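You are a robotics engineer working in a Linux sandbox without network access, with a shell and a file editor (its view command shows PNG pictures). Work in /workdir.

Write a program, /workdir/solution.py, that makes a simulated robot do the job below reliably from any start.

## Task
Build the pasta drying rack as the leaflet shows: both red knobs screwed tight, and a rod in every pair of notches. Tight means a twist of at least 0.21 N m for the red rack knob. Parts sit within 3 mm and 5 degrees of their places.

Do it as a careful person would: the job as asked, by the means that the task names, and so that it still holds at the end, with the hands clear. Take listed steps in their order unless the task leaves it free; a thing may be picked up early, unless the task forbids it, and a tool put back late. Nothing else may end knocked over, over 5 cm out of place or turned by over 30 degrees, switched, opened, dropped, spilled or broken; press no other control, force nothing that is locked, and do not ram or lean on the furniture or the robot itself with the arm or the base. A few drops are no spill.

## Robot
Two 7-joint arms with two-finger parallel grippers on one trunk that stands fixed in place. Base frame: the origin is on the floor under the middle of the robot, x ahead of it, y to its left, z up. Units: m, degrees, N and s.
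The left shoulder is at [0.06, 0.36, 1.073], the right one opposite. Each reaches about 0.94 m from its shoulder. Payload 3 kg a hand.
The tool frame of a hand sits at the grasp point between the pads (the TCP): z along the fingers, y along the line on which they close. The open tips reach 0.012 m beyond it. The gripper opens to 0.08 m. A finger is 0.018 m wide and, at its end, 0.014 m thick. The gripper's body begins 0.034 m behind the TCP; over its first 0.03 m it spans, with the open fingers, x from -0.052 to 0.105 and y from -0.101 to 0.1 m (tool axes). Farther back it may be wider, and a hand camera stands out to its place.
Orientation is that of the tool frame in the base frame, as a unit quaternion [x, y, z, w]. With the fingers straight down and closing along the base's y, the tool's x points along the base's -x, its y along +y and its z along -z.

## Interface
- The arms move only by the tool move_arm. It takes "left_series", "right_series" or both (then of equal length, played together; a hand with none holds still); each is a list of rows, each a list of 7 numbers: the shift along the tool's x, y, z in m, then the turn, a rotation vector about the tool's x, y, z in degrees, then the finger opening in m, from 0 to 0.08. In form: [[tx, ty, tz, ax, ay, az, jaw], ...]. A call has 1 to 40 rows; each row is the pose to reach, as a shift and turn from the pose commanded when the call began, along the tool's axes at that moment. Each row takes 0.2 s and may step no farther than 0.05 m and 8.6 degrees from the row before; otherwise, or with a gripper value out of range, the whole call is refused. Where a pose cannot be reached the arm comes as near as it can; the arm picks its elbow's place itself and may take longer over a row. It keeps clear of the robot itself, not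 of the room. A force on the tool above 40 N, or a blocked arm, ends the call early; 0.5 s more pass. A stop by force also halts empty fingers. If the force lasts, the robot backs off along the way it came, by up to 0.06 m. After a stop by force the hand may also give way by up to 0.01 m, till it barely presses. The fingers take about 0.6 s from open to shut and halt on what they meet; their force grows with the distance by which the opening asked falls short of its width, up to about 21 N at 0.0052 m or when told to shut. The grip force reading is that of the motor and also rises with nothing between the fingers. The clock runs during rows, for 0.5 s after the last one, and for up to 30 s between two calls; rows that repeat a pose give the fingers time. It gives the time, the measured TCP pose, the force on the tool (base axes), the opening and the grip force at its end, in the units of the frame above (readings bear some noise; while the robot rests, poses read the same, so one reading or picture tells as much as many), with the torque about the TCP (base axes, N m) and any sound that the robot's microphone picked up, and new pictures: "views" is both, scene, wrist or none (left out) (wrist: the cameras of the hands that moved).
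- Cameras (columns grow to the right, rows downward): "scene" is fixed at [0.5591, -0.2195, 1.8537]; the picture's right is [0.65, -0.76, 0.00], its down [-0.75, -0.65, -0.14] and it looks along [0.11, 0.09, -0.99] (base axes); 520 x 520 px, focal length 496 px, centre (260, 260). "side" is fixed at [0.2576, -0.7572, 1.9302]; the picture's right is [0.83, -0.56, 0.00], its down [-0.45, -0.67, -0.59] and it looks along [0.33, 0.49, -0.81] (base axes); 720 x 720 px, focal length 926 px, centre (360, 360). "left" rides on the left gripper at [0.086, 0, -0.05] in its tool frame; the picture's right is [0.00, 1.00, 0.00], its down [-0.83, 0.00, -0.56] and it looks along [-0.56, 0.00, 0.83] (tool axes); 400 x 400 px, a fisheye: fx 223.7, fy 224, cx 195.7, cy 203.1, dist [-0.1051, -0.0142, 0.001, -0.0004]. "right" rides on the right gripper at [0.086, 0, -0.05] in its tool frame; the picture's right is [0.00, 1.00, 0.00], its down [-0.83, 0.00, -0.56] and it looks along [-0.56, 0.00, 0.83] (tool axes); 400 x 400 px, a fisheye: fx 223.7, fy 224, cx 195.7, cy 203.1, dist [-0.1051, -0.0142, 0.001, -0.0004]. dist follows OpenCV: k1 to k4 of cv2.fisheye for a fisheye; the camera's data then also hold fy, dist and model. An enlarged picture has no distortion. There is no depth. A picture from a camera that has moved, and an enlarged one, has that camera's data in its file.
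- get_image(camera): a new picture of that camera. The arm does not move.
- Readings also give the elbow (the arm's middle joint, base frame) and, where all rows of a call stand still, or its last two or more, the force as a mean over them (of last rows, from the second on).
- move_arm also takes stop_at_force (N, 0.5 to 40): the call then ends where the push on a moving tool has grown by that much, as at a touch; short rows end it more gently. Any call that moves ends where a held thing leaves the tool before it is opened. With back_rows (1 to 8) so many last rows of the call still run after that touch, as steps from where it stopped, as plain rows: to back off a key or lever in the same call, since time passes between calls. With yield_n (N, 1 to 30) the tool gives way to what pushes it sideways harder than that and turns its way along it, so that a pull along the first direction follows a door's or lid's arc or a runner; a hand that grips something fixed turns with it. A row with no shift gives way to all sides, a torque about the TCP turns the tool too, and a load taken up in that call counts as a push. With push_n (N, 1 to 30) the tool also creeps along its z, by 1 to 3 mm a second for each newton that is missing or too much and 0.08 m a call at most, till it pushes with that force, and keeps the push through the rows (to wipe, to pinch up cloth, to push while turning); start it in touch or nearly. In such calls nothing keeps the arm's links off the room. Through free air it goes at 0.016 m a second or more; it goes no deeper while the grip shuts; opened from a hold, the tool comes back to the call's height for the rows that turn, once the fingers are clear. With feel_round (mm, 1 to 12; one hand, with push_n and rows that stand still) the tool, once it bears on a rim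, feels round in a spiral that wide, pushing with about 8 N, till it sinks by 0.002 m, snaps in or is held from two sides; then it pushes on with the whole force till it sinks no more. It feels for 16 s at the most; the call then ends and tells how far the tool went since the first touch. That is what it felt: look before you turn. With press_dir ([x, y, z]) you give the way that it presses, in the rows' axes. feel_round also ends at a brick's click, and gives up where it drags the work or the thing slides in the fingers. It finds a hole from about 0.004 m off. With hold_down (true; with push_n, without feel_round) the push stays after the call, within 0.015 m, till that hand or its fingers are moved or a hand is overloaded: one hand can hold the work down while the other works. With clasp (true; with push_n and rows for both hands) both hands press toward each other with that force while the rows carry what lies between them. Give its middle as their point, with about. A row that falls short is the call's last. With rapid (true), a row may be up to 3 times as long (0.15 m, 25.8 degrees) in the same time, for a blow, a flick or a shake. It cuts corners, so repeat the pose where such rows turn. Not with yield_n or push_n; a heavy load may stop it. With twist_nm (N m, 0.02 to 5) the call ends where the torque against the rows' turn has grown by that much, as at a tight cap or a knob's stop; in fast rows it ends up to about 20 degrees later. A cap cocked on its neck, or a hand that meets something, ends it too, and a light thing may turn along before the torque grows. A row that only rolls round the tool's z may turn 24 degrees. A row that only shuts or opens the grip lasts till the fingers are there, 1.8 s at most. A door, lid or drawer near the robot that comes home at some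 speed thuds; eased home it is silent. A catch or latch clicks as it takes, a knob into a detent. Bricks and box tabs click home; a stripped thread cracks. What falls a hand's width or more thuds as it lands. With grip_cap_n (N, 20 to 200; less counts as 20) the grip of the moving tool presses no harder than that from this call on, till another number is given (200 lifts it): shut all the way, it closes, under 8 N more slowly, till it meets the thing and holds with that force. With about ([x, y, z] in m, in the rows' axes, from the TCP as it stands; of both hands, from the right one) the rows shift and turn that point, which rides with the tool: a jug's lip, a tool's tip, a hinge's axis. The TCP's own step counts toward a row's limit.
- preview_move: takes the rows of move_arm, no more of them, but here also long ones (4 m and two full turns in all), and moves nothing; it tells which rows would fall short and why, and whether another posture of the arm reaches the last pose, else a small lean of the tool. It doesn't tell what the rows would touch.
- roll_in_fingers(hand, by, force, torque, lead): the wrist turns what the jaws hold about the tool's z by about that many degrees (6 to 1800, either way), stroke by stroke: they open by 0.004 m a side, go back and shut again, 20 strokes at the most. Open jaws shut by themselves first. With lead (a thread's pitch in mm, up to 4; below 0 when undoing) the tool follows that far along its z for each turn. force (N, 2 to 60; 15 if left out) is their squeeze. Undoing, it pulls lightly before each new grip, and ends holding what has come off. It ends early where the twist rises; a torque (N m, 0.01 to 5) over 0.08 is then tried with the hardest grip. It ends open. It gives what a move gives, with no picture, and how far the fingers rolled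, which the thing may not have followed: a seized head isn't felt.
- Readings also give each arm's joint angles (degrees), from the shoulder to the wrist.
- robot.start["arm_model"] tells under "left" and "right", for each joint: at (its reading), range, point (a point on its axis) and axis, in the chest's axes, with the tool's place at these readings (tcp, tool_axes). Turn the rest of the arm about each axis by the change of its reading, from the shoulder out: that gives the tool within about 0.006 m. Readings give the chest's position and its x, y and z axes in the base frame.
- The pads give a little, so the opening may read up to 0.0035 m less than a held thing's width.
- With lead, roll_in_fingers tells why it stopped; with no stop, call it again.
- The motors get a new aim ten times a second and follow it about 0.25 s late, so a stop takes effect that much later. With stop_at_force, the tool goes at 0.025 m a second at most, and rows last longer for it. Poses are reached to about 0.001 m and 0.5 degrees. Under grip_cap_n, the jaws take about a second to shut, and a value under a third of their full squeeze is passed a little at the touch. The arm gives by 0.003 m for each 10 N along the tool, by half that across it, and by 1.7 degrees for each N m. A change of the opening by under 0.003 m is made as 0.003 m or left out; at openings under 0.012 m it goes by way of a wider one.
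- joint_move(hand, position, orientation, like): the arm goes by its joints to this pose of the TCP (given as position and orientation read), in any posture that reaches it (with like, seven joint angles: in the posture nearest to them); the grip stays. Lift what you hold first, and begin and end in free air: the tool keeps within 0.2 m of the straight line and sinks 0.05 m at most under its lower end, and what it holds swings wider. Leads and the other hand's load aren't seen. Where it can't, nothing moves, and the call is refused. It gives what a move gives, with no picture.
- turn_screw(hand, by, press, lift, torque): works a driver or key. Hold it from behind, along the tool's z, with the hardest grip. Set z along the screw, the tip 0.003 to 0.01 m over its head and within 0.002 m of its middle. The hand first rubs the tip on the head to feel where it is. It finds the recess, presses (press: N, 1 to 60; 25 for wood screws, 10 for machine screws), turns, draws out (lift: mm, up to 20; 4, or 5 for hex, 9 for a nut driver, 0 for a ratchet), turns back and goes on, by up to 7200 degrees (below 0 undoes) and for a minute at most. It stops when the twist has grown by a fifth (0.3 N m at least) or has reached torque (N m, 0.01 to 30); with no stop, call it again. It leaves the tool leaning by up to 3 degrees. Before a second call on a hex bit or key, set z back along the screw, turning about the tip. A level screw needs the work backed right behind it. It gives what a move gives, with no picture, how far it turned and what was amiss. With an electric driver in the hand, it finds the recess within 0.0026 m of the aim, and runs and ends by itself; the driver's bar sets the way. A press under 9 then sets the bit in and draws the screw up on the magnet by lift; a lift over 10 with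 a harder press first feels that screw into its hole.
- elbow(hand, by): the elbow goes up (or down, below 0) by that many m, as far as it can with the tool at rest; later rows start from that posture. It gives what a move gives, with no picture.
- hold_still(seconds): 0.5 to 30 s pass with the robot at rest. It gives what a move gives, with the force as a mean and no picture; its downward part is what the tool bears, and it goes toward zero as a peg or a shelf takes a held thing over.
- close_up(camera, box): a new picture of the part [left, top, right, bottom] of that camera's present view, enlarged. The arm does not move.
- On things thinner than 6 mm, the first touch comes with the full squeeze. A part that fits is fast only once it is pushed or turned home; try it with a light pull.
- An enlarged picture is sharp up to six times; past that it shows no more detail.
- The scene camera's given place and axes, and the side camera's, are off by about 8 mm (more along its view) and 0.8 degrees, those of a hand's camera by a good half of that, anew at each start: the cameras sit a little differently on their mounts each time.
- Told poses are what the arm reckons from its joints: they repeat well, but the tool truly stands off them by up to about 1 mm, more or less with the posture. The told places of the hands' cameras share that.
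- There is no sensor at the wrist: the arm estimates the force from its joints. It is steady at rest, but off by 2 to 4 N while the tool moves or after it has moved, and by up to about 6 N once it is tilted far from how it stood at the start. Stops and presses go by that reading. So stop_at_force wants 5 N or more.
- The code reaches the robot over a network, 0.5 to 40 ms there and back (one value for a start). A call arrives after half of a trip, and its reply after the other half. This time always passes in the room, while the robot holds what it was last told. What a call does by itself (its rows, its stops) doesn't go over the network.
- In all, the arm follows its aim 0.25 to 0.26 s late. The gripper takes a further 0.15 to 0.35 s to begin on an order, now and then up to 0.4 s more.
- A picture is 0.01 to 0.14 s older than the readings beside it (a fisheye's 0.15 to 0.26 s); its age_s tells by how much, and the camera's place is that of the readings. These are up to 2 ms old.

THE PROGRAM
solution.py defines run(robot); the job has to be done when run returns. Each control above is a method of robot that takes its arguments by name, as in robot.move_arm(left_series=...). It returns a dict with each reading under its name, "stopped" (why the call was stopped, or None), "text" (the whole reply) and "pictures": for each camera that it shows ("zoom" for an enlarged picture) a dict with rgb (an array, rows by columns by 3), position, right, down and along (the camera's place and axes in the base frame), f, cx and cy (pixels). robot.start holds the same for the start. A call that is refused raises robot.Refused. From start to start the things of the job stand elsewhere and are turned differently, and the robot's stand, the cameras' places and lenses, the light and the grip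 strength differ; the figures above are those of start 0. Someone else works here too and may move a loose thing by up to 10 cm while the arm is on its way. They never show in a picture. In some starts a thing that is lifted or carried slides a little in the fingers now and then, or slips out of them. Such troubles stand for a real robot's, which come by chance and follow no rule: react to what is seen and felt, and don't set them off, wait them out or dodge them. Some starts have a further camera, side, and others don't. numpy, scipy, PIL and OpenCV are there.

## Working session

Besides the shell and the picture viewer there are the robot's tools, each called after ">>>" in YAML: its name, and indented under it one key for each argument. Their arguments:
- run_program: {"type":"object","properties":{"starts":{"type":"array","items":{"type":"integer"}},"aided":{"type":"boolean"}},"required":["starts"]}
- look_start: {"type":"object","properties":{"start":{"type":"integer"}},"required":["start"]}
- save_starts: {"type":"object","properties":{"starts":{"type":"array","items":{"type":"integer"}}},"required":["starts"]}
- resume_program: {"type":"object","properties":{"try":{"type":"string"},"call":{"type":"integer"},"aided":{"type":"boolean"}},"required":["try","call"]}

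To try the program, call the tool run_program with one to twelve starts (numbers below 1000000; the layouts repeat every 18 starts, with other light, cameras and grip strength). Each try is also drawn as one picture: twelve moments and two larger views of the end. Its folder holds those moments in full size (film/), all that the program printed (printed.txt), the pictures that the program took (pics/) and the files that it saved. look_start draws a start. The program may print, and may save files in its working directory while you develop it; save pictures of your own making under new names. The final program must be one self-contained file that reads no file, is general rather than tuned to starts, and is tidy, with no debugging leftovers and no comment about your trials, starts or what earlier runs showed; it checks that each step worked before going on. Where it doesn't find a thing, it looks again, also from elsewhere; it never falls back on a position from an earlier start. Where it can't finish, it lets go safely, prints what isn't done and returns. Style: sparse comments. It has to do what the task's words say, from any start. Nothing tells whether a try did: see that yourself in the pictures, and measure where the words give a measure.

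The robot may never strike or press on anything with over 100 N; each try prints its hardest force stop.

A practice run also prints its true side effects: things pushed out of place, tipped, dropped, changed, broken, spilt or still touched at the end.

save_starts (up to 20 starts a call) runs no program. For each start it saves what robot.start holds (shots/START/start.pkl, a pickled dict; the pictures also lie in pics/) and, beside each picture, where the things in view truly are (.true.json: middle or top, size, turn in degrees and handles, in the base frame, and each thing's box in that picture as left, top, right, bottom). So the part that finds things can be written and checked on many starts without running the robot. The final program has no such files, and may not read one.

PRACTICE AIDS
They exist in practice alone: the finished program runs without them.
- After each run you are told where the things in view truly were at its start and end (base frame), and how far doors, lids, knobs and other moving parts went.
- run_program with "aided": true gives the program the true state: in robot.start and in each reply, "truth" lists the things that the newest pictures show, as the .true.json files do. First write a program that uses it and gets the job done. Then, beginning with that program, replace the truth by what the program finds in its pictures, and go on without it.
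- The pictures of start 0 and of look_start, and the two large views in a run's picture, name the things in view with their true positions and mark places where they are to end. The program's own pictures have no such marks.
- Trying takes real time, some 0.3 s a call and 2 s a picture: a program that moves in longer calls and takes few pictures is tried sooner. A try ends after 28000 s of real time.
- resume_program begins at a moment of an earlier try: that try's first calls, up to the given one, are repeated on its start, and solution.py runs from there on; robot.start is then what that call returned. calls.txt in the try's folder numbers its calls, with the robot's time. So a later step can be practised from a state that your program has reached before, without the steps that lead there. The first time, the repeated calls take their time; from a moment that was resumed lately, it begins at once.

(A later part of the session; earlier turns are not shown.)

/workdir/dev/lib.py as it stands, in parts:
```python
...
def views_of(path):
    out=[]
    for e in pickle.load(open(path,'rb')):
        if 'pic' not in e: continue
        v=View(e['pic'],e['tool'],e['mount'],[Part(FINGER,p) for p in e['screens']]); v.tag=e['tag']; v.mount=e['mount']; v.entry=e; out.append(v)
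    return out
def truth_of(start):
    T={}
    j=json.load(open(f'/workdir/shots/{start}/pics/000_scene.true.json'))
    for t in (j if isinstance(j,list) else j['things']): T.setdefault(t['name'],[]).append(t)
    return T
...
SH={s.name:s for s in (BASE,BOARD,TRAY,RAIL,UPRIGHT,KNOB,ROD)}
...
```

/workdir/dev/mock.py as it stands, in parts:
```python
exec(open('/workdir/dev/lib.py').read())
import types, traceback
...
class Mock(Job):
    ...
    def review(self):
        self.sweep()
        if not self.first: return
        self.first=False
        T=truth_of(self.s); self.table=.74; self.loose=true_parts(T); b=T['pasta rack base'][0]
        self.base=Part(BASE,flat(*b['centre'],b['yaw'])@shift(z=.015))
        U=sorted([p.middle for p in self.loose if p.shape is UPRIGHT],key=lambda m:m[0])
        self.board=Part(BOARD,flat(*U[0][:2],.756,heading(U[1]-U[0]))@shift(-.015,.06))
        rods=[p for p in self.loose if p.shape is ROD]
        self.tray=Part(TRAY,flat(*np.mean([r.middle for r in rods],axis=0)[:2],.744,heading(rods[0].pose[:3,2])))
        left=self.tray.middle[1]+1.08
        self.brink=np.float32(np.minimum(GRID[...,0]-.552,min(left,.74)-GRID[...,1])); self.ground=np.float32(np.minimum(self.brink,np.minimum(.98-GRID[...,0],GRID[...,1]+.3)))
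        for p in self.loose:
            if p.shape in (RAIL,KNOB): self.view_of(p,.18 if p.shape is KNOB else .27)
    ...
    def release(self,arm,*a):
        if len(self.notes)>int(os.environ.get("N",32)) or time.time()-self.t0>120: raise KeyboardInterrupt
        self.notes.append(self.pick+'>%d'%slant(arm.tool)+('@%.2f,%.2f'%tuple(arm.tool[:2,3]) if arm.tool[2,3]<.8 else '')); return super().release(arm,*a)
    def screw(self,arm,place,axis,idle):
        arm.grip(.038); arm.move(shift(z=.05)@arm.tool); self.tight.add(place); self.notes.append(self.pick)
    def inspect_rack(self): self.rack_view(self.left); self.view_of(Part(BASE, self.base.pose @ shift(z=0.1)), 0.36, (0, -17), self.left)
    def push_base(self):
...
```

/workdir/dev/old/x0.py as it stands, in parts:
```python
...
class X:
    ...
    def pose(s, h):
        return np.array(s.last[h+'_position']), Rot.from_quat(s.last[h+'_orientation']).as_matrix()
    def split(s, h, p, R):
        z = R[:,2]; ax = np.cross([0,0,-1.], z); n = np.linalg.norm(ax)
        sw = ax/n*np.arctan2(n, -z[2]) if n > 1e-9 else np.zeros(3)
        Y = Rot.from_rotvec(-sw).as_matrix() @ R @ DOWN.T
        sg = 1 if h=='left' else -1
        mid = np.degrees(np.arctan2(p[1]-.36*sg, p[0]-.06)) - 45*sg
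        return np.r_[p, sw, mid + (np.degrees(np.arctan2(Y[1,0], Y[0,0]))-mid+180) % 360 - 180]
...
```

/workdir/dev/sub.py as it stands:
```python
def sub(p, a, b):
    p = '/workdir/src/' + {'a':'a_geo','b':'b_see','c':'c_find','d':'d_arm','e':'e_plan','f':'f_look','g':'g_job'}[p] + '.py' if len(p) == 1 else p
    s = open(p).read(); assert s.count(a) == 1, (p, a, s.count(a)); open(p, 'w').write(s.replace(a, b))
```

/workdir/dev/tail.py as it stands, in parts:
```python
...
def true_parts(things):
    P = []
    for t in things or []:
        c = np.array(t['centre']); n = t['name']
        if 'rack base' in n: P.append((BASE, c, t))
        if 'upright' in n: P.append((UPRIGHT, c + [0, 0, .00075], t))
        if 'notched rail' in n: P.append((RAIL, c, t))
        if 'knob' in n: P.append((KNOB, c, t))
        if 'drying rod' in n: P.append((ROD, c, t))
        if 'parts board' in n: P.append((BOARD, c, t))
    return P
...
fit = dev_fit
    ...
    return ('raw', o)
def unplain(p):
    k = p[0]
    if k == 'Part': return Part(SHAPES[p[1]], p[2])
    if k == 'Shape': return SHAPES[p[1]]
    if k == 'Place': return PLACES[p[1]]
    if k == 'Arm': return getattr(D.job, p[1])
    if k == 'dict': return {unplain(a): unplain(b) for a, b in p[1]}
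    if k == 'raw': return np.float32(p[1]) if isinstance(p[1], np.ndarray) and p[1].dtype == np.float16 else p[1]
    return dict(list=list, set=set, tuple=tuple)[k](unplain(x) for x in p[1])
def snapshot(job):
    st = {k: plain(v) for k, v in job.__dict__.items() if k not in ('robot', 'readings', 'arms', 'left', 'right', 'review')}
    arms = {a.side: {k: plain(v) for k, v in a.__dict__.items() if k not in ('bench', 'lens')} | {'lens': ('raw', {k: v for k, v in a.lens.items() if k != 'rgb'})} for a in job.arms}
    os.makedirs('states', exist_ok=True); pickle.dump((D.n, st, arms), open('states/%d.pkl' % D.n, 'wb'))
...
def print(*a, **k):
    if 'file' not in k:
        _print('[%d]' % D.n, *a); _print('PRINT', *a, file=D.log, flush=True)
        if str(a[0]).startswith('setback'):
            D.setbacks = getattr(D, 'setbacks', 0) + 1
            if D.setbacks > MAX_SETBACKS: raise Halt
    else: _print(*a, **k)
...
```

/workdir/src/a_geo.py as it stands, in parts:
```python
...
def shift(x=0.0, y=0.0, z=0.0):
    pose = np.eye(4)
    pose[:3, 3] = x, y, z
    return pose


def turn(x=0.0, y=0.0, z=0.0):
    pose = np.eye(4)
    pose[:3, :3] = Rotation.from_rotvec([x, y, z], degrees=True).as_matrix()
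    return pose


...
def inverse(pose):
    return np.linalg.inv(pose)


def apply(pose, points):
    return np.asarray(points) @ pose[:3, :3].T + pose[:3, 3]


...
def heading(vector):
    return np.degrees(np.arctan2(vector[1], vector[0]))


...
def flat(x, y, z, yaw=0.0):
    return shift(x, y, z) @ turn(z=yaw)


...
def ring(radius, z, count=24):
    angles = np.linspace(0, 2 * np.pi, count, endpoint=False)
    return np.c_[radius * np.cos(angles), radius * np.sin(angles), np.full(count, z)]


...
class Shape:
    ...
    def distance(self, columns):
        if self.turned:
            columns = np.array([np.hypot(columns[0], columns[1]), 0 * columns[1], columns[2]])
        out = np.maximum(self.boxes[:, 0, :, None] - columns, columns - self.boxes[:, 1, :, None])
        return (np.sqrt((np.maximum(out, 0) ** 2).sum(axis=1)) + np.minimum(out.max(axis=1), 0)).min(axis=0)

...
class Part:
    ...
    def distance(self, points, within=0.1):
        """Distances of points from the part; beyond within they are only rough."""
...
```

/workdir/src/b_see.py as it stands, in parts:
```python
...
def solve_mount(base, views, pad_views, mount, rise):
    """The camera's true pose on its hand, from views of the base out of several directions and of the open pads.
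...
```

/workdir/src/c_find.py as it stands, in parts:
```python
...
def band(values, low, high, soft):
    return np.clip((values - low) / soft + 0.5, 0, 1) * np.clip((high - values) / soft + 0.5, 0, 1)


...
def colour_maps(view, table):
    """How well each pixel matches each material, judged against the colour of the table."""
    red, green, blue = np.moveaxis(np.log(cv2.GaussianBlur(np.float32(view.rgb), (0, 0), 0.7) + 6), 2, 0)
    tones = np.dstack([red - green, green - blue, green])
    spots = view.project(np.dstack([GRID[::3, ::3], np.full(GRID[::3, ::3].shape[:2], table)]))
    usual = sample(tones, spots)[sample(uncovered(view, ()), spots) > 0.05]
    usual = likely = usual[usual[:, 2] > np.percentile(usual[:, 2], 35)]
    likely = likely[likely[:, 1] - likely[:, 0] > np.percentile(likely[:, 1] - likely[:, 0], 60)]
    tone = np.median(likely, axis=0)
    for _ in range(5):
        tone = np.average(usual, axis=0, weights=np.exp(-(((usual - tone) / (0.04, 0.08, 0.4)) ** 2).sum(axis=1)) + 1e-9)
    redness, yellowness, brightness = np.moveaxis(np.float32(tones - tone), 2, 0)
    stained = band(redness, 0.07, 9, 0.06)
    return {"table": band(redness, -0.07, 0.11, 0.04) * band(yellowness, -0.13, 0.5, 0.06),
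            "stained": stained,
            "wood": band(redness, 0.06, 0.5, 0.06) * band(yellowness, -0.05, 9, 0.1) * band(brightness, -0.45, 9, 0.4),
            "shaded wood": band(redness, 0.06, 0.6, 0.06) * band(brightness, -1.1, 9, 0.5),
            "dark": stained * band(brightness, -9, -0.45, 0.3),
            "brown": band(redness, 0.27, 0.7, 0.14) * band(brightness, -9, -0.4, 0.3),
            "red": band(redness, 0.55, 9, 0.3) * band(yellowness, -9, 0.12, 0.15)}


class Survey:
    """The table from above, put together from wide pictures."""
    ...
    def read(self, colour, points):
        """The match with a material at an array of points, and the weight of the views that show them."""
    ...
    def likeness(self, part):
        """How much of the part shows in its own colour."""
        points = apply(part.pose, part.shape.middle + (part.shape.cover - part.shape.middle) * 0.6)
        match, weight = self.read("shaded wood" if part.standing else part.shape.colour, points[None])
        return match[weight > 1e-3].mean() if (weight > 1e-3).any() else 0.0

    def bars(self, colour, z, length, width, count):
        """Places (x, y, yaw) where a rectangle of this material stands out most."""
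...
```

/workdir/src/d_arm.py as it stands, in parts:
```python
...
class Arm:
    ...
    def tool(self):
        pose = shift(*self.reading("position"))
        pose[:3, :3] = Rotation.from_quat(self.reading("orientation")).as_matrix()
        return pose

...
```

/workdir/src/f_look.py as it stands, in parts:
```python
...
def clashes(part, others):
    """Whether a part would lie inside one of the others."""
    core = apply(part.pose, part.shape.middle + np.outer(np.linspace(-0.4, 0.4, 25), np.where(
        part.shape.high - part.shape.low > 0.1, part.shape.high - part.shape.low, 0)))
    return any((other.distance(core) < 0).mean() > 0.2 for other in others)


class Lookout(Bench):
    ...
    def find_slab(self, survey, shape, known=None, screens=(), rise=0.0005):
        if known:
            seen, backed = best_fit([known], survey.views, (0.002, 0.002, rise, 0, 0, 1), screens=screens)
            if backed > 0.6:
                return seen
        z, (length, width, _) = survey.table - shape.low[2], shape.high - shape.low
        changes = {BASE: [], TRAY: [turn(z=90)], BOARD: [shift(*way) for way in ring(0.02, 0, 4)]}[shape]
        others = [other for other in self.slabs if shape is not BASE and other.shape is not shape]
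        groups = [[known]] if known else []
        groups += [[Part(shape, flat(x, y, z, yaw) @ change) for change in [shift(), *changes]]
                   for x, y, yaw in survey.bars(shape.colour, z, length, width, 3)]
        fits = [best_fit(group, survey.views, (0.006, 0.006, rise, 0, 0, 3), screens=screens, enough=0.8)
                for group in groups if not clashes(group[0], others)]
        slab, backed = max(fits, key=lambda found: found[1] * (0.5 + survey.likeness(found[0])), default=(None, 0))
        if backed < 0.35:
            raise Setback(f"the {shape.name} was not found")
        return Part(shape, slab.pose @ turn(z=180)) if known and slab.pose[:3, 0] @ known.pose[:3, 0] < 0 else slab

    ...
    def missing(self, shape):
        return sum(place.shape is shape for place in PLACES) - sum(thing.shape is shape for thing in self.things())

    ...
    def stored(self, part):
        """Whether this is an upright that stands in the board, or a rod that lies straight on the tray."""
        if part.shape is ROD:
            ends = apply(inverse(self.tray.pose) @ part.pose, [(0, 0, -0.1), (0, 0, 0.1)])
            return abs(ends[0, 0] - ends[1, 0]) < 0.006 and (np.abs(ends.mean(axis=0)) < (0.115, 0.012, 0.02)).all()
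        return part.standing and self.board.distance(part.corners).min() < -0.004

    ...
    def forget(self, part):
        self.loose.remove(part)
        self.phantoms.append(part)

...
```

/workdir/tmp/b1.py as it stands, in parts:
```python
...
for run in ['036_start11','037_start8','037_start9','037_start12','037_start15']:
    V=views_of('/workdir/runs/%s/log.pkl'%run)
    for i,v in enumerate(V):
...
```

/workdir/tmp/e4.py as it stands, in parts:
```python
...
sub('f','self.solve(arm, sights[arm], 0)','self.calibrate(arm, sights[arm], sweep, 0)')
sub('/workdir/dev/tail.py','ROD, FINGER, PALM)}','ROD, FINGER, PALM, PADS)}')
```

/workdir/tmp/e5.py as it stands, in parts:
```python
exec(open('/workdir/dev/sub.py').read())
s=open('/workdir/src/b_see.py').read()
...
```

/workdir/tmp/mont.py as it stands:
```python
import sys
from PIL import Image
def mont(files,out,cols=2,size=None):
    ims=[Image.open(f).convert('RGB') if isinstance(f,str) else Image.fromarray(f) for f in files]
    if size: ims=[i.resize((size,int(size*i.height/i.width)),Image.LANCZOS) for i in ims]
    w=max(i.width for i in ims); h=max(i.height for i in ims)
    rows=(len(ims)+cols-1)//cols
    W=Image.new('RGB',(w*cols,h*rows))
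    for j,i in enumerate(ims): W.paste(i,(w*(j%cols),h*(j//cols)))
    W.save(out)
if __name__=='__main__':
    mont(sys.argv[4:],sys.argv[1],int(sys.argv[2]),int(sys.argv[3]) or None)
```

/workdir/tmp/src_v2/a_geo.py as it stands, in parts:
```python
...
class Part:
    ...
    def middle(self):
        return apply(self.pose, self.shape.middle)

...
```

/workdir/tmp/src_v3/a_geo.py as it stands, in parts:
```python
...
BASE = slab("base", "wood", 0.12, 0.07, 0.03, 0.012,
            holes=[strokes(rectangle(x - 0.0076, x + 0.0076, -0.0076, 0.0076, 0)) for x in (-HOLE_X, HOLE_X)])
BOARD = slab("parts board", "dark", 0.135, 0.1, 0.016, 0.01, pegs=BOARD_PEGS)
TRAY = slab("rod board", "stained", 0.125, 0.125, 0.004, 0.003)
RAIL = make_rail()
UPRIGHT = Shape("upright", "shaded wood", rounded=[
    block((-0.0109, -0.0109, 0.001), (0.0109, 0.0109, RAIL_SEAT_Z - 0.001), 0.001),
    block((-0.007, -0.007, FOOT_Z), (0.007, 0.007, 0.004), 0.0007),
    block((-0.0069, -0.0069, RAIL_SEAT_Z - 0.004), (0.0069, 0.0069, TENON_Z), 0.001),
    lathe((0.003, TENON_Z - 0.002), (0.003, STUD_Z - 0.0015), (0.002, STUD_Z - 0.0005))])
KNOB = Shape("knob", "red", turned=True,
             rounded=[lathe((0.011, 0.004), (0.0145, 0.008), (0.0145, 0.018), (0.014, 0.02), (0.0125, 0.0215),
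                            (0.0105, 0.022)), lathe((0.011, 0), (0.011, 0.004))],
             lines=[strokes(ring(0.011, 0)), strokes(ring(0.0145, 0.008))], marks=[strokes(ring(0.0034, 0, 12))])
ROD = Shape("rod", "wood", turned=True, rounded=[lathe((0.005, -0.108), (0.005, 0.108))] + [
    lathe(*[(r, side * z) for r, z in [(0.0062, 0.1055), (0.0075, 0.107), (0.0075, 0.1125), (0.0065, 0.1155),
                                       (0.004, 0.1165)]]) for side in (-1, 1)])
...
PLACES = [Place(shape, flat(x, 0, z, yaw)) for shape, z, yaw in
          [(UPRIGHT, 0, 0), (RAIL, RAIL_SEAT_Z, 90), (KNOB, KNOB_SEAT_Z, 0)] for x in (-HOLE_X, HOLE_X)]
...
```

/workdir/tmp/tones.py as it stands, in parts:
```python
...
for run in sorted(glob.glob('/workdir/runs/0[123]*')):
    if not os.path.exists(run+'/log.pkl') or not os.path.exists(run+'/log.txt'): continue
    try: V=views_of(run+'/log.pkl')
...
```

```bash
cd /workdir; sed -i 's/\.744,heading(rods\[0\].pose\[:3,2\])))/.744,90+heading(rods[0].pose[:3,2])))/' dev/mock.py
cat > dev/rv.py <<'E'
exec(open('/workdir/dev/lib.py').read())
import re
SHAPES=dict(SH)
t=open('/workdir/dev/tail.py').read(); 
class D: job=None
exec(t[t.index('def unplain'):t.index('def snapshot')])
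KEY={'upright':UPRIGHT,'notched rail':RAIL,'knob':KNOB,'drying rod':ROD}
def truths(views):
    T=[]
    for v in views:
        for t in v.entry['truth'] or []:
            for k,s in KEY.items():
                if k in t['name'] and not any(s is o and np.linalg.norm(np.subtract(c,t['centre']))<.004 for o,c,_ in T): T.append((s,np.array(t['centre']),t))
    return T
class Off(Job):
    def sweep(self): return [(None,v) for v in self.V[:7]]
    def rack_view(self,arm):
        v=self.V[7]; self.base,b=fit(self.base,[v],(0.003,0.003,0,0,0,1.5),screens=self.rack); return v
    def view_of(self,*a,**k): return self.V[8]
    def inspect_rack(self):
        if 'rack_view' not in self.V[7].tag: return self.V[6],[]
        r=super().inspect_rack(); self.notes.append('filled%s strays%d'%([PLACES.index(p) for p in self.filled],len(r[1]))); return r
    def err(self,part):
        return min([np.linalg.norm(c-part.middle) for s,c,_ in self.T if s is part.shape],default=1)
    def examine(self,part):
        e=self.err(part); self.notes.append('%s%s%.0f'%(part.shape.name[:3],'~' if e<.02 else '!',e*1e3)+('@%.2f,%.2f'%tuple(part.middle[:2]) if e>.02 else ''))
        if e>.02: self.forget(part)
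for run in sys.argv[1:]:
    d='/workdir/runs/'+run; V=views_of(d+'/log.pkl'); L=open(d+'/log.txt').read()
    calls=[int(c) for c in re.findall(r'== review call (\d+)',L)]; first=None
    for n,c in enumerate(calls):
        if os.environ.get('R') and n!=int(os.environ['R']): continue
        i=next((i for i,v in enumerate(V) if 'sweep' in v.tag and int(v.tag.split()[0].split('/')[1])>c),None)
        if i is None or len(V)<i+9: continue
        job=D.job=Off.__new__(Off); job.left=job.right=None
        st=pickle.load(open(d+'/states/%d.pkl'%c,'rb'))[1]; job.__dict__.update({k:unplain(v) for k,v in st.items()})
        job.V,job.notes,job.T=V[i:i+9],[],truths(V[i:i+9])
        job.phantoms=[]
        if n==0:
            job.table=.7405; job.calibrated=True; job.base=job.find_slab(Survey(job.V[:7],.7405),BASE)
        else:
            job.board,job.tray=first or (None,None)
            job.loose=[p for p in job.loose if job.err(p)<.02]
        t0=time.time()
        try: job.review()
        except Setback as e: job.notes.append(str(e))
        first=first or (job.board,job.tray)
        bad=['%s%.0f'%(p.shape.name[:3],job.err(p)*1e3) for p in job.loose if job.err(p)>.004]
        print(run,c,'%.0fs'%(time.time()-t0),'board',job.board.middle[:2].round(3),'%.0f'%heading(job.board.pose[:3,0]),'tray',job.tray.middle[:2].round(3),'%.0f'%heading(job.tray.pose[:3,0]),' '.join(job.notes),'| missing',{s.name:job.missing(s) for s in KEY.values() if job.missing(s)},'off',bad,flush=True)
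E
(timeout 550 python dev/rv.py 037_start8 037_start12 036_start11 > tmp/o1.txt 2>&1 &  timeout 550 python dev/rv.py 037_start9 037_start15 036_start5 > tmp/o2.txt 2>&1; wait); cat tmp/o1.txt tmp/o2.txt
```

```text
037_start8 2 18s board [0.776 0.319] 3 tray [ 0.768 -0.32 ] 0 rai~5 rai~4 kno~3 kno~2 | missing {} off ['rai5']
037_start8 132 47s board [0.776 0.319] 3 tray [ 0.767 -0.32 ] 1 upr!852@0.74,-0.58 rod!689@0.77,0.37 rod~3 kno~3 upr~16 rod~6 rod~5 rod~5 rod~4 rod~5 rai!1006@0.67,-0.67 rai~4 kno~3 rai~5 | missing {} off ['upr4', 'upr16', 'rod6', 'rod5', 'rod5', 'rod4', 'rod5', 'rai4', 'rai5']
037_start8 240 68s board [0.774 0.319] 3 tray [ 0.768 -0.32 ] 1 filled[1] strays0 upr!109@0.74,0.30 rod~2 rod!366@0.72,0.05 rai~5 kno~4 upr!21@0.77,0.37 rod!425@0.72,0.10 rod~6 rod~3 rod~6 rod~1 rod~1 rod~3 rai~5 kno~5 upr~19 rod!418@0.69,0.10 rod~7 | missing {} off ['rai5', 'rod6', 'rod6', 'rai5', 'kno5', 'upr19', 'rod7']
037_start8 323 54s board [0.776 0.319] -177 tray [ 0.768 -0.319] 1 filled[1] strays0 upr!67@0.75,0.38 rod~3 rai~3 kno~5 upr~15 rod!399@0.73,0.08 rod~7 rod~5 rod~5 rod~2 rod!433@0.73,0.11 rod~5 rai~7 kno~4 rod!365@0.72,0.04 rod!438@0.72,0.12 rod~9 rod~6 | missing {} off ['kno5', 'upr15', 'rod7', 'rod5', 'rod5', 'rod5', 'rai7', 'kno4', 'rod9', 'rod6']
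037_start8 399 40s board [0.775 0.318] 3 tray [ 0.769 -0.32 ] 1 filled[1] strays0 upr!673@0.68,-0.54 rod~4 rod~3 rod~3 rod!366@0.73,0.05 kno~3 upr~17 rod~9 rod~4 rod~7 rod~4 rod!444@0.73,0.12 rai~4 rai!1002@0.67,-0.66 kno~3 rod~3 rai!977@0.71,-0.64 rai~9 | missing {} off ['upr17', 'rod9', 'rod7', 'rod4', 'rai4', 'rai9']
037_start12 2 12s board [0.769 0.379] -0 tray [ 0.769 -0.27 ] -0 rai~2 kno~2 kno~1 rai~1 | missing {} off []
037_start12 524 5s board [0.769 0.379] -0 tray [ 0.769 -0.271] -0 filled[0, 1, 2, 3, 4] strays0 rod~2 kno~1 | missing {} off []
037_start12 890 4s board [0.768 0.379] -0 tray [ 0.763 -0.27 ] -1 filled[0, 1, 2, 3, 4, 5, 6, 7, 8, 9, 10, 11, 12] strays0 | missing {} off []
036_start11 2 11s board [0.768 0.429] -1 tray [ 0.766 -0.225] -1 rai~2 rai~2 kno~2 kno~2 | missing {} off []
037_start9 2 17s board [0.739 0.32 ] -4 tray [ 0.768 -0.345] 5 rai~1 rai~1 kno~1 kno~1 | missing {} off []
037_start9 222 19s board [0.739 0.32 ] -4 tray [ 0.767 -0.345] 5 filled[0, 1, 3] strays0 rai~1 kno~1 kno~2 | missing {} off ['rod4', 'rod13']
037_start9 271 14s board [0.738 0.319] -4 tray [ 0.768 -0.345] 5 filled[0, 1, 3] strays0 rai~1 kno~1 kno~9 | missing {} off ['rod15', 'kno9']
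037_start9 340 16s board [0.738 0.319] -4 tray [ 0.767 -0.345] 5 filled[0, 1, 3] strays0 rai~1 kno~1 kno~6 | missing {} off ['rod4', 'rod4', 'rod4', 'kno6']
037_start9 408 19s board [0.738 0.319] -4 tray [ 0.768 -0.345] 5 filled[0, 1, 3] strays0 rai~2 kno~2 kno~2 | missing {} off ['rod13', 'rod4', 'rod4', 'rod4', 'rod4', 'rod4']
037_start15 2 17s board [0.775 0.384] -5 tray [ 0.767 -0.301] 174 rai~1 rai~1 kno~1 kno~2 | missing {} off []
037_start15 71 14s board [0.775 0.384] -5 tray [ 0.766 -0.3  ] 174 rai~2 rai~1 kno~1 kno~2 | missing {} off []
037_start15 636 6s board [0.774 0.384] -5 tray [ 0.767 -0.301] 174 filled[0, 1, 2, 3, 4, 5, 6, 7, 8, 9] strays0 rod~17 | missing {} off ['rod17']
036_start5 2 19s board [0.783 0.379] -9 tray [ 0.772 -0.293] 14 rod~1 rai~1 rai~1 kno~3 kno~2 | missing {} off []
036_start5 115 15s board [0.783 0.378] -9 tray [ 0.771 -0.294] 14 upr~2 rod~1 rai~1 rai~1 kno~3 kno~2 rod~1 | missing {} off ['rod4']
```

```bash
cd /workdir; python - <<'E'
exec(open('/workdir/dev/sub.py').read())
sub('/workdir/dev/rv.py','''    calls=[int''','''    if run<'038':
        b=truth_of(int(run.split('start')[1]))['pasta rack base'][0]
        for side in 'left','right':
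            W=[v for v in V if v.entry['side']==side]; cal=[v for v in W if 'calibrate' in v.tag][:3]
            m=solve_mount(Part(BASE,flat(*b['centre'][:2],.7705,b['yaw'])),cal,[v for v in V[:7] if v in W],cal[0].mount,0)[0]
            for v in W: v.camera=v.tool@m
    calls=[int''')
sub('/workdir/dev/rv.py','''for run in sys.argv[1:]:''','''if os.environ.get('S'):
    _bf=best_fit
    def best_fit(group,views,*a,**k):
        p,b=_bf(group,views,*a,**k); f=sys._getframe(1)
        if p.shape.name==os.environ['S'] and 'survey' in f.f_locals: print('  ',len(group),p.middle.round(3),'tilt%.0f b%.2f like%.2f err%.0f'%(p.tilt,b,f.f_locals['survey'].likeness(p),D.job.err(p)*1e3),'T'*f.f_locals.get('thorough',0))
        return p,b
for run in sys.argv[1:]:''')
E
R=1 S=rod python dev/rv.py 037_start8 | head -50 & R=2 S=rod python dev/rv.py 037_start9 > tmp/o2.txt; wait; cat tmp/o2.txt
```

```text
   1 [ 0.754 -0.32   0.761] tilt90 b0.87 like0.74 err2 
   1 [ 0.724 -0.32   0.761] tilt90 b0.87 like0.71 err2 
   1 [ 0.784 -0.32   0.761] tilt90 b0.83 like0.74 err2 
   1 [ 0.693 -0.32   0.761] tilt90 b0.87 like0.61 err1 
   1 [ 0.874 -0.319  0.761] tilt90 b0.81 like0.66 err3 
   1 [ 0.664 -0.32   0.761] tilt90 b0.92 like0.61 err2 
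   1 [ 0.814 -0.32   0.761] tilt90 b0.83 like0.71 err2 
   1 [ 0.843 -0.319  0.761] tilt90 b0.83 like0.67 err2 
037_start8 132 28s board [0.774 0.318] 2 tray [ 0.768 -0.32 ] 0 upr~13 kno~2 kno~2 rai~1 rai!1002@0.67,-0.66 rai~2 | missing {} off ['upr13']
   1 [ 0.754 -0.346  0.764] tilt90 b0.84 like0.68 err4 
   1 [ 0.814 -0.341  0.764] tilt90 b0.84 like0.74 err4 
   1 [ 0.694 -0.352  0.764] tilt90 b0.87 like0.60 err4 
   1 [ 0.725 -0.349  0.764] tilt90 b0.84 like0.68 err4 
   1 [ 0.784 -0.344  0.761] tilt90 b0.88 like0.72 err1 
   1 [ 0.843 -0.339  0.761] tilt90 b0.87 like0.72 err1 
   1 [ 0.874 -0.337  0.761] tilt90 b0.84 like0.69 err1 
   1 [ 0.879 -0.344  0.748] tilt90 b0.88 like0.69 err15 
037_start9 271 22s board [ 0.772 -0.374] 95 tray [ 0.768 -0.345] 5 filled[0, 1, 3] strays0 kno~1 kno~16 rai~1 | missing {} off ['rod15', 'rod4', 'kno16']
```

```bash
cd /workdir; python - <<'E'
exec(open('/workdir/dev/sub.py').read())
sub('f','''                   for x, y, yaw in survey.bars(shape.colour, z, length, width, 3)]
        fits = [best_fit(group, survey.views, (0.006, 0.006, rise, 0, 0, 3), screens=screens, enough=0.8)
                for group in groups if not clashes(group[0], others)]
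''','''                   for x, y, yaw in survey.bars(shape.colour, z, length, width, 4)
                   if all(other.distance(np.array([[x, y, survey.table]]))[0] > 0.05 for other in others)][:3]
        fits = [best_fit(group, survey.views, (0.006, 0.006, rise, 0, 0, 3), screens=screens, enough=0.8) for group in groups]
''')
sub('f','''            ends = apply(inverse(self.tray.pose) @ part.pose, [(0, 0, -0.1), (0, 0, 0.1)])
            return abs(ends[0, 0] - ends[1, 0]) < 0.006 and (np.abs(ends.mean(axis=0)) < (0.115, 0.012, 0.02)).all()
''','''            ends = apply(shift(z=-0.016) @ inverse(self.tray.pose) @ part.pose, [(0, 0, -0.1), (0, 0, 0.1)])
            return abs(ends[0, 0] - ends[1, 0]) < 0.006 and (np.abs(np.abs(ends) - (0, 0.1, 0)) < (0.115, 0.012, 0.003)).all()
''')
sub('/workdir/dev/rv.py','''job.board,job.tray=first or (None,None)''','''job.board,job.tray=first if first and not os.environ.get('FRESH') else (None,None)''')
E
FRESH=1 S="parts board" python dev/rv.py 037_start9 | cut -c1-150 & FRESH=1 S="rod board" python dev/rv.py 037_start15 036_start5 | cut -c1-150 > tmp/o2.txt; wait; cat tmp/o2.txt
```

```text
   5 [0.738 0.32  0.753] tilt0 b0.85 like0.79 err1000 
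   5 [0.731 0.234 0.753] tilt0 b0.31 like0.58 err1000 
037_start9 2 11s board [0.738 0.32 ] -4 tray [ 0.768 -0.345] 5 rai~1 rai~1 kno~1 kno~1 | missing {} off []
   5 [0.77  0.283 0.752] tilt0 b0.58 like0.67 err1000 
   5 [0.659 0.356 0.752] tilt0 b0.42 like0.60 err1000 
037_start9 222 17s board [0.77  0.283] 85 tray [ 0.767 -0.345] 5 filled[0, 1, 3] strays0 rod~4 rod~4 rod~13 rai~1 kno~1 kno~5 | missing {} off ['rod4'
   5 [0.771 0.283 0.752] tilt0 b0.55 like0.66 err1000 
   5 [0.659 0.349 0.752] tilt0 b0.39 like0.63 err1000 
037_start9 271 16s board [0.771 0.283] 85 tray [ 0.768 -0.345] 5 filled[0, 1, 3] strays0 rod~15 rod~4 rod~4 rod~4 rod~4 rai~2 kno~1 kno~7 | missing {}
   5 [0.771 0.291 0.752] tilt0 b0.48 like0.72 err1000 
   5 [0.659 0.357 0.752] tilt0 b0.40 like0.61 err1000 
037_start9 340 17s board [0.771 0.291] 85 tray [ 0.767 -0.345] 5 filled[0, 1, 3] strays0 rod~4 rai~1 kno~1 kno~7 | missing {} off ['rod4', 'kno7']
   5 [0.77  0.283 0.752] tilt0 b0.55 like0.67 err1000 
   5 [0.658 0.356 0.752] tilt0 b0.42 like0.61 err1000 
037_start9 408 11s board [0.77  0.283] 86 tray [ 0.768 -0.345] 5 filled[0, 1, 3] strays0 rod~4 rod~5 rod~13 rod~4 rod~4 rod~4 rai~1 kno~1 kno~4 | miss
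   2 [ 0.767 -0.301  0.753] tilt0 b0.88 like0.82 err1000 
   2 [0.762 0.37  0.752] tilt0 b0.47 like0.92 err1000 
   2 [ 0.755 -0.597  0.752] tilt0 b0.29 like0.67 err1000 
037_start15 2 12s board [0.775 0.384] -5 tray [ 0.767 -0.301] 174 rai~1 rai~1 kno~1 kno~2 | missing {} off []
   2 [ 0.767 -0.3    0.753] tilt0 b0.93 like0.82 err1000 
   2 [0.761 0.37  0.753] tilt0 b0.48 like0.93 err1000 
   2 [ 0.761 -0.593  0.753] tilt0 b0.31 like0.63 err1000 
037_start15 71 11s board [0.775 0.384] -5 tray [ 0.767 -0.3  ] 174 rai~1 rai~2 kno~2 kno~2 | missing {} off []
   2 [ 0.767 -0.301  0.753] tilt0 b0.87 like0.72 err1000 
   2 [0.788 0.368 0.753] tilt0 b0.42 like0.97 err1000 
037_start15 636 10s board [0.774 0.384] 175 tray [ 0.767 -0.301] 174 filled[0, 1, 2, 3, 4, 5, 6, 7, 8, 9] strays0 rod~18 | missing {} off ['rod18']
   2 [ 0.771 -0.293  0.753] tilt0 b0.88 like0.90 err1000 
   2 [0.768 0.366 0.752] tilt0 b0.47 like0.95 err1000 
   2 [ 0.748 -0.558  0.752] tilt0 b0.32 like0.67 err1000 
036_start5 2 12s board [0.782 0.379] -9 tray [ 0.771 -0.293] 14 rai~2 rai~1 kno~2 kno~2 | missing {} off []
   2 [ 0.771 -0.293  0.752] tilt0 b0.87 like0.91 err1000 
   2 [0.768 0.366 0.752] tilt0 b0.45 like0.97 err1000 
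   2 [ 0.755 -0.555  0.752] tilt0 b0.37 like0.64 err1000 
036_start5 115 13s board [0.782 0.378] 171 tray [ 0.771 -0.293] 14 upr~1 upr~1 rai~0 rai~1 kno~2 kno~2 | missing {} off []
```

```bash
cd /workdir; python - <<'E'
exec(open('/workdir/dev/sub.py').read())
sub('c','''"dark": stained * band(brightness, -9, -0.45, 0.3),''','''"dark": band(redness, 0.06, 0.3, 0.06) * band(brightness, -9, -0.4, 0.3),''')
sub('c','''    stained = band(redness, 0.07, 9, 0.06)
''','')
sub('c','''"stained": stained,''','''"stained": band(redness, 0.07, 9, 0.06),''')
sub('f','''        changes = {BASE: [], TRAY: [turn(z=90)], BOARD: [shift(*way) for way in ring(0.02, 0, 4)]}[shape]
''','''        slides = np.vstack([np.zeros(3), ring(0.022, 0, 4)]) if shape is BOARD else np.zeros((1, 3))
        changes = [flat(*slide, spin) for spin in ((0,) if shape is BASE else (0, 90)) for slide in slides]
''')
sub('f','''for change in [shift(), *changes]]''','''for change in changes]''')
E
FRESH=1 S="parts board" python dev/rv.py 037_start9 037_start12 | cut -c1-110 & FRESH=1 S="parts board" python dev/rv.py 037_start8 037_start15 036_start5 | cut -c1-190 > tmp/o2.txt; wait; cat tmp/o2.txt
```

```text
   10 [0.738 0.32  0.753] tilt0 b0.85 like0.83 err1000 
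   10 [0.75  0.42  0.752] tilt0 b0.35 like0.58 err1000 
037_start9 2 13s board [0.738 0.32 ] -4 tray [ 0.768 -0.345] 5 rai~1 rai~1 kno~1 kno~1 | missing {} off []
   10 [0.738 0.32  0.752] tilt0 b0.77 like0.77 err1000 
037_start9 222 19s board [0.738 0.32 ] 176 tray [ 0.767 -0.345] 5 filled[0, 1, 3] strays0 rod~4 rod~13 rai~1 k
   10 [0.738 0.32  0.752] tilt0 b0.88 like0.77 err1000 
   10 [0.727 0.166 0.752] tilt0 b0.29 like0.21 err1000 
037_start9 271 20s board [0.738 0.32 ] 176 tray [ 0.768 -0.345] 5 filled[0, 1, 3] strays0 rod~15 rod~4 rod~4 r
   10 [0.738 0.319 0.752] tilt0 b0.82 like0.79 err1000 
037_start9 340 18s board [0.738 0.319] 176 tray [ 0.767 -0.345] 5 filled[0, 1, 3] strays0 rod~4 rod~4 rai~1 kn
   10 [0.738 0.32  0.752] tilt0 b0.84 like0.76 err1000 
   10 [0.728 0.2   0.752] tilt0 b0.30 like0.39 err1000 
037_start9 408 17s board [0.738 0.32 ] 176 tray [ 0.768 -0.345] 5 filled[0, 1, 3] strays0 rod~4 rod~13 rod~4 r
   10 [0.769 0.379 0.753] tilt0 b0.76 like0.84 err1000 
   10 [0.781 0.509 0.752] tilt0 b0.47 like0.37 err1000 
037_start12 2 18s board [0.769 0.379] -0 tray [ 0.769 -0.27 ] 0 rai~1 kno~1 kno~1 rai~1 | missing {} off []
   10 [0.769 0.379 0.753] tilt0 b0.93 like0.89 err1000 
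   10 [0.82  0.26  0.753] tilt0 b0.41 like0.50 err1000 
037_start12 524 11s board [0.769 0.379] -0 tray [ 0.77 -0.27] 0 filled[0, 1, 2, 3, 4] strays0 kno~2 | missing 
   10 [0.769 0.38  0.753] tilt0 b0.85 like0.86 err1000 
   10 [0.82  0.262 0.753] tilt0 b0.43 like0.50 err1000 
   10 [0.623 0.38  0.753] tilt0 b0.50 like0.40 err1000 
037_start12 890 11s board [0.769 0.38 ] -0 tray [ 0.763 -0.27 ] -0 filled[0, 1, 2, 3, 4, 5, 6, 7, 8, 9, 10, 11
   10 [0.773 0.319 0.753] tilt0 b0.91 like0.85 err1000 
   10 [0.734 0.457 0.753] tilt0 b0.44 like0.48 err1000 
037_start8 2 14s board [0.773 0.319] 2 tray [ 0.768 -0.32 ] 0 rai~1 rai~2 kno~2 kno~2 | missing {} off []
   10 [0.774 0.318 0.753] tilt0 b0.82 like0.79 err1000 
   10 [0.78  0.465 0.753] tilt0 b0.38 like0.34 err1000 
037_start8 132 31s board [0.774 0.318] 2 tray [ 0.768 -0.32 ] 0 upr~15 rai~1 kno~2 kno~2 rai!997@0.68,-0.66 rai~2 | missing {} off ['upr15']
   10 [0.772 0.319 0.753] tilt0 b0.85 like0.79 err1000 
   10 [0.734 0.451 0.753] tilt0 b0.43 like0.43 err1000 
037_start8 240 25s board [0.772 0.319] 2 tray [ 0.768 -0.32 ] 0 filled[1] strays0 upr!108@0.74,0.30 rai~3 rai~2 kno~2 kno~2 upr~6 | missing {} off ['upr6']
   10 [0.773 0.319 0.753] tilt0 b0.87 like0.81 err1000 
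   10 [0.734 0.451 0.753] tilt0 b0.44 like0.45 err1000 
037_start8 323 28s board [0.773 0.319] 2 tray [ 0.768 -0.32 ] 0 filled[1] strays0 upr!107@0.71,0.13 rai~2 rai~2 kno~2 kno~2 upr~5 | missing {} off ['upr5']
   10 [0.773 0.318 0.753] tilt0 b0.84 like0.80 err1000 
   10 [0.745 0.442 0.753] tilt0 b0.41 like0.51 err1000 
037_start8 399 24s board [0.773 0.318] 2 tray [ 0.767 -0.32 ] 0 filled[1] strays0 upr!673@0.68,-0.54 rai~2 rai~2 kno~2 kno~2 upr~5 | missing {} off ['upr5']
   10 [0.775 0.384 0.752] tilt0 b0.83 like0.81 err1000 
   10 [0.731 0.277 0.753] tilt0 b0.43 like0.47 err1000 
037_start15 2 10s board [0.775 0.384] -5 tray [ 0.766 -0.301] 174 rai~1 rai~1 kno~2 kno~1 | missing {} off []
   10 [0.775 0.384 0.753] tilt0 b0.85 like0.82 err1000 
   10 [0.815 0.516 0.753] tilt0 b0.46 like0.27 err1000 
037_start15 71 9s board [0.775 0.384] -5 tray [ 0.767 -0.3  ] 174 rai~1 rai~2 kno~2 kno~2 | missing {} off []
   10 [0.774 0.384 0.753] tilt0 b0.82 like0.96 err1000 
   10 [0.748 0.238 0.753] tilt0 b0.30 like0.38 err1000 
037_start15 636 8s board [0.774 0.384] 175 tray [ 0.767 -0.301] 174 filled[0, 1, 2, 3, 4, 5, 6, 7, 8, 9] strays0 rod~18 | missing {} off ['rod18']
   10 [0.782 0.379 0.753] tilt0 b0.84 like0.83 err1000 
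   10 [0.769 0.297 0.752] tilt0 b0.38 like0.61 err1000 
036_start5 2 9s board [0.782 0.379] -9 tray [ 0.771 -0.293] 14 rai~2 rai~1 kno~2 kno~2 | missing {} off []
   10 [0.782 0.378 0.752] tilt0 b0.89 like0.83 err1000 
   10 [0.807 0.528 0.752] tilt0 b0.48 like0.26 err1000 
036_start5 115 9s board [0.782 0.378] 171 tray [ 0.771 -0.293] 14 upr~1 upr~1 rod~3 rai~0 rai~1 kno~2 kno~2 | missing {} off []
```

```bash
cd /workdir; (N=32 timeout 500 python dev/mock.py "[0,2,4,6,8,10,12,14,16]" > tmp/o1.txt 2>&1 & N=32 timeout 500 python dev/mock.py "[1,3,5,7,9,11,13,15,17]" > tmp/o2.txt 2>&1; wait); cat tmp/o1.txt tmp/o2.txt | cut -c1-420
```

```text
0 OK cpu 9 sim 440 short 0.000 slack 0.009 knoL25>46@0.65,0.58 knoL25>25@0.69,0.48 knoL25>46@0.70,0.58 knoL25>46@0.74,0.50 push(0.697,-0.005,76) uprL20>20 uprL20>20 raiL8>8 raiL8>8 knoL0 knoL0 rodR7>7 rodR0>37 rodR0>37 rodR0>37 rodR0>0 rodR7>37 rodR7>37 rodR15>37
2 OK cpu 8 sim 461 short 0.000 slack 0.011 knoL25>46@0.68,0.58 knoL25>46@0.68,0.58 push(0.772,0.046,7) push(0.735,0.128,0) push(0.677,0.110,-6) uprL20>20 uprL20>20 raiL8>8 raiL8>8 knoL0 knoL0 rodR7>22 rodR0>37 rodR0>37 rodR0>37 rodR0>0 rodR7>37 rodR0>37 rodR15>37
4 OK cpu 4 sim 395 short 0.000 slack 0.015 push(0.783,0.075,-93) push(0.723,0.072,-80) push(0.708,0.075,-80) uprL20>20 uprL20>20 raiL8>8 raiL8>8 knoL0 knoL0 rodR0>30 rodR0>37 rodR0>37 rodR0>37 rodR0>0 rodR0>37 rodR0>37 rodR15>37
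6 OK cpu 7 sim 390 short 0.000 slack 0.019 knoL25>46@0.63,0.65 knoL25>46@0.70,0.65 push(0.694,0.100,-128) uprL20>20 uprL20>20 raiL8>8 raiL8>8 knoL0 knoL0 rodR7>15 rodR0>37 rodR0>37 rodR0>37 rodR0>0 rodR7>37 rodR7>37 rodR15>37
8 OK cpu 8 sim 424 short 0.000 slack 0.015 knoL0>0@0.67,0.53 knoL25>46@0.68,0.55 push(0.716,0.069,-145) uprL20>20 uprL20>20 raiL8>8 slide raiL8>8 knoL0 knoL0 rodR7>0 rodR0>37 rodR0>37 rodR0>37 rodR0>0 rodR7>30 rodR7>30 rodR15>22
10 OK cpu 13 sim 480 short 0.000 slack 0.014 knoL25>46@0.65,0.58 knoL25>46@0.68,0.53 push(0.733,-0.102,155) push(0.699,-0.072,163) push(0.675,0.045,179) knoL25>25@0.65,0.63 uprL20>20 uprL20>20 raiL8>8 raiL8>8 knoL0 knoL0 rodR7>7 rodR0>37 rodR0>37 rodR0>37 rodR0>0 rodR7>37 rodR0>37 rodR15>37
12 OK cpu 12 sim 433 short 0.000 slack 0.015 knoL25>46@0.65,0.65 knoL25>46@0.75,0.62 knoL25>46@0.65,0.65 knoL25>46@0.75,0.62 push(0.742,0.027,-113) uprL20>20 uprL20>20 raiL8>8 raiL8>8 knoL0 knoL0 rodR7>22 rodR0>37 rodR0>37 rodR0>37 rodR0>0 rodR7>37 rodR7>37 rodR15>37
14 OK cpu 11 sim 441 short 0.000 slack 0.019 push(0.749,-0.080,174) push(0.688,0.056,-165) knoL25>25@0.74,0.48 knoL0>0@0.67,0.58 uprL20>20 uprL20>20 raiL8>8 raiL8>8 knoL0 knoL0 rodR7>0 rodR0>37 rodR0>37 rodR0>37 rodR0>0 rodR7>37 rodR7>37 rodR15>37
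16 OK cpu 8 sim 453 short 0.000 slack 0.018 knoL25>46@0.65,0.60 knoL0>0@0.72,0.56 knoL25>46@0.65,0.62 knoL25>46@0.72,0.57 push(0.678,0.067,-31) push(0.686,0.096,-40) uprL20>20 uprL20>20 raiL8>8 raiL8>8 knoL0 knoL0 rodR7>30 rodR0>37 rodR0>37 rodR0>37 rodR0>0 rodR7>37 rodR7>37 rodR15>37
1 OK cpu 5 sim 406 short 0.000 slack 0.024 knoL25>46@0.63,0.65 knoL47>25@0.71,0.66 knoL25>46@0.63,0.65 push(0.693,0.076,118) uprL20>20 uprL20>20 raiL8>8 raiL8>8 knoL0 knoL0 rodR7>30 rodR0>37 rodR0>37 rodR0>37 rodR0>0 rodR0>37 rodR7>37 rodR15>37
3 OK cpu 9 sim 442 short 0.000 slack 0.015 knoL47>25@0.65,0.66 knoL25>46@0.69,0.66 push(0.749,0.112,-37) push(0.710,0.090,-43) push(0.683,0.102,-45) uprL20>20 uprL20>20 raiL8>8 raiL8>8@0.65,0.30 raiL8>8 knoL0 knoL0 rodR7>37 rodR0>37 rodR0>37 rodR7>37 rodR0>0 rodR0>37 rodR7>37 rodR15>37
5 OK cpu 8 sim 408 short 0.000 slack 0.022 raiL8>8@0.72,0.58 knoL47>25@0.65,0.56 tip knoL25>46@0.62,0.55 uprL20>20 uprL20>20 raiL8>8 raiL8>8 knoL0 knoL0 rodR7>30 rodR0>37 rodR0>37 rodR0>37 rodR0>0 rodR7>37 rodR7>37 rodR15>37
7 OK cpu 9 sim 467 short 0.000 slack 0.011 raiL8>7@0.72,0.60 knoL25>46@0.62,0.57 tip knoL0>0@0.67,0.56 knoL25>46@0.64,0.55 push(0.693,0.110,-155) uprL20>20 uprL20>20 raiL8>8 raiL8>8 knoL0 knoL0 rodR7>15 rodR0>37 rodR0>37 rodR0>37 rodR0>0 rodR7>37 rodR7>37 rodR15>37
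9 OK cpu 12 sim 430 short 0.000 slack 0.017 knoL25>46@0.70,0.65 knoL25>46@0.70,0.65 push(0.728,0.027,37) push(0.700,0.016,42) uprL20>20 uprL20>20 raiL8>8 slide raiL8>8 knoL0 knoL0 rodR7>0 rodR0>37 rodR0>37 rodR0>37 rodR7>0 rodR7>37 rodR7>37 rodR15>37
11 OK cpu 4 sim 393 short 0.000 slack 0.013 push(0.752,0.135,18) push(0.704,0.099,14) uprL20>20 uprL20>20 raiL8>8 raiL8>8 knoL0 knoL0 rodR7>22 rodR0>37 rodR0>37 rodR0>37 rodR0>0 rodR7>37 rodR7>37 rodR15>37
13 OK cpu 7 sim 460 short 0.000 slack 0.012 knoL47>25@0.65,0.63 knoL25>46@0.67,0.65 push(0.731,0.017,-4) push(0.698,0.100,7) uprL20>20 uprL20>20 raiL8>8 raiL8>8 knoL0 knoL0 rodR7>22 rodR0>37 rodR0>37 rodR0>37 rodR0>0 rodR7>37 rodR7>37 rodR15>37
15 OK cpu 6 sim 437 short 0.000 slack 0.016 push(0.720,-0.019,178) push(0.682,0.062,-169) uprL20>20 knoL0>25@0.65,0.66 knoL25>46@0.68,0.58 uprL20>20 raiL8>8 raiL8>8 knoL0 knoL0 rodR7>7 rodR0>37 rodR0>37 rodR0>37 rodR0>0 rodR7>37 rodR0>37 rodR15>37
17 OK cpu 9 sim 403 short 0.000 slack 0.011 push(0.722,0.092,0) push(0.693,0.100,6) uprL20>20 uprL20>20 raiL8>8 raiL8>8 knoL0 knoL25>25@0.67,0.58 knoL0 rodR7>22 rodR0>37 rodR0>37 rodR0>37 rodR0>0 rodR7>37 rodR7>37 rodR15>37
```

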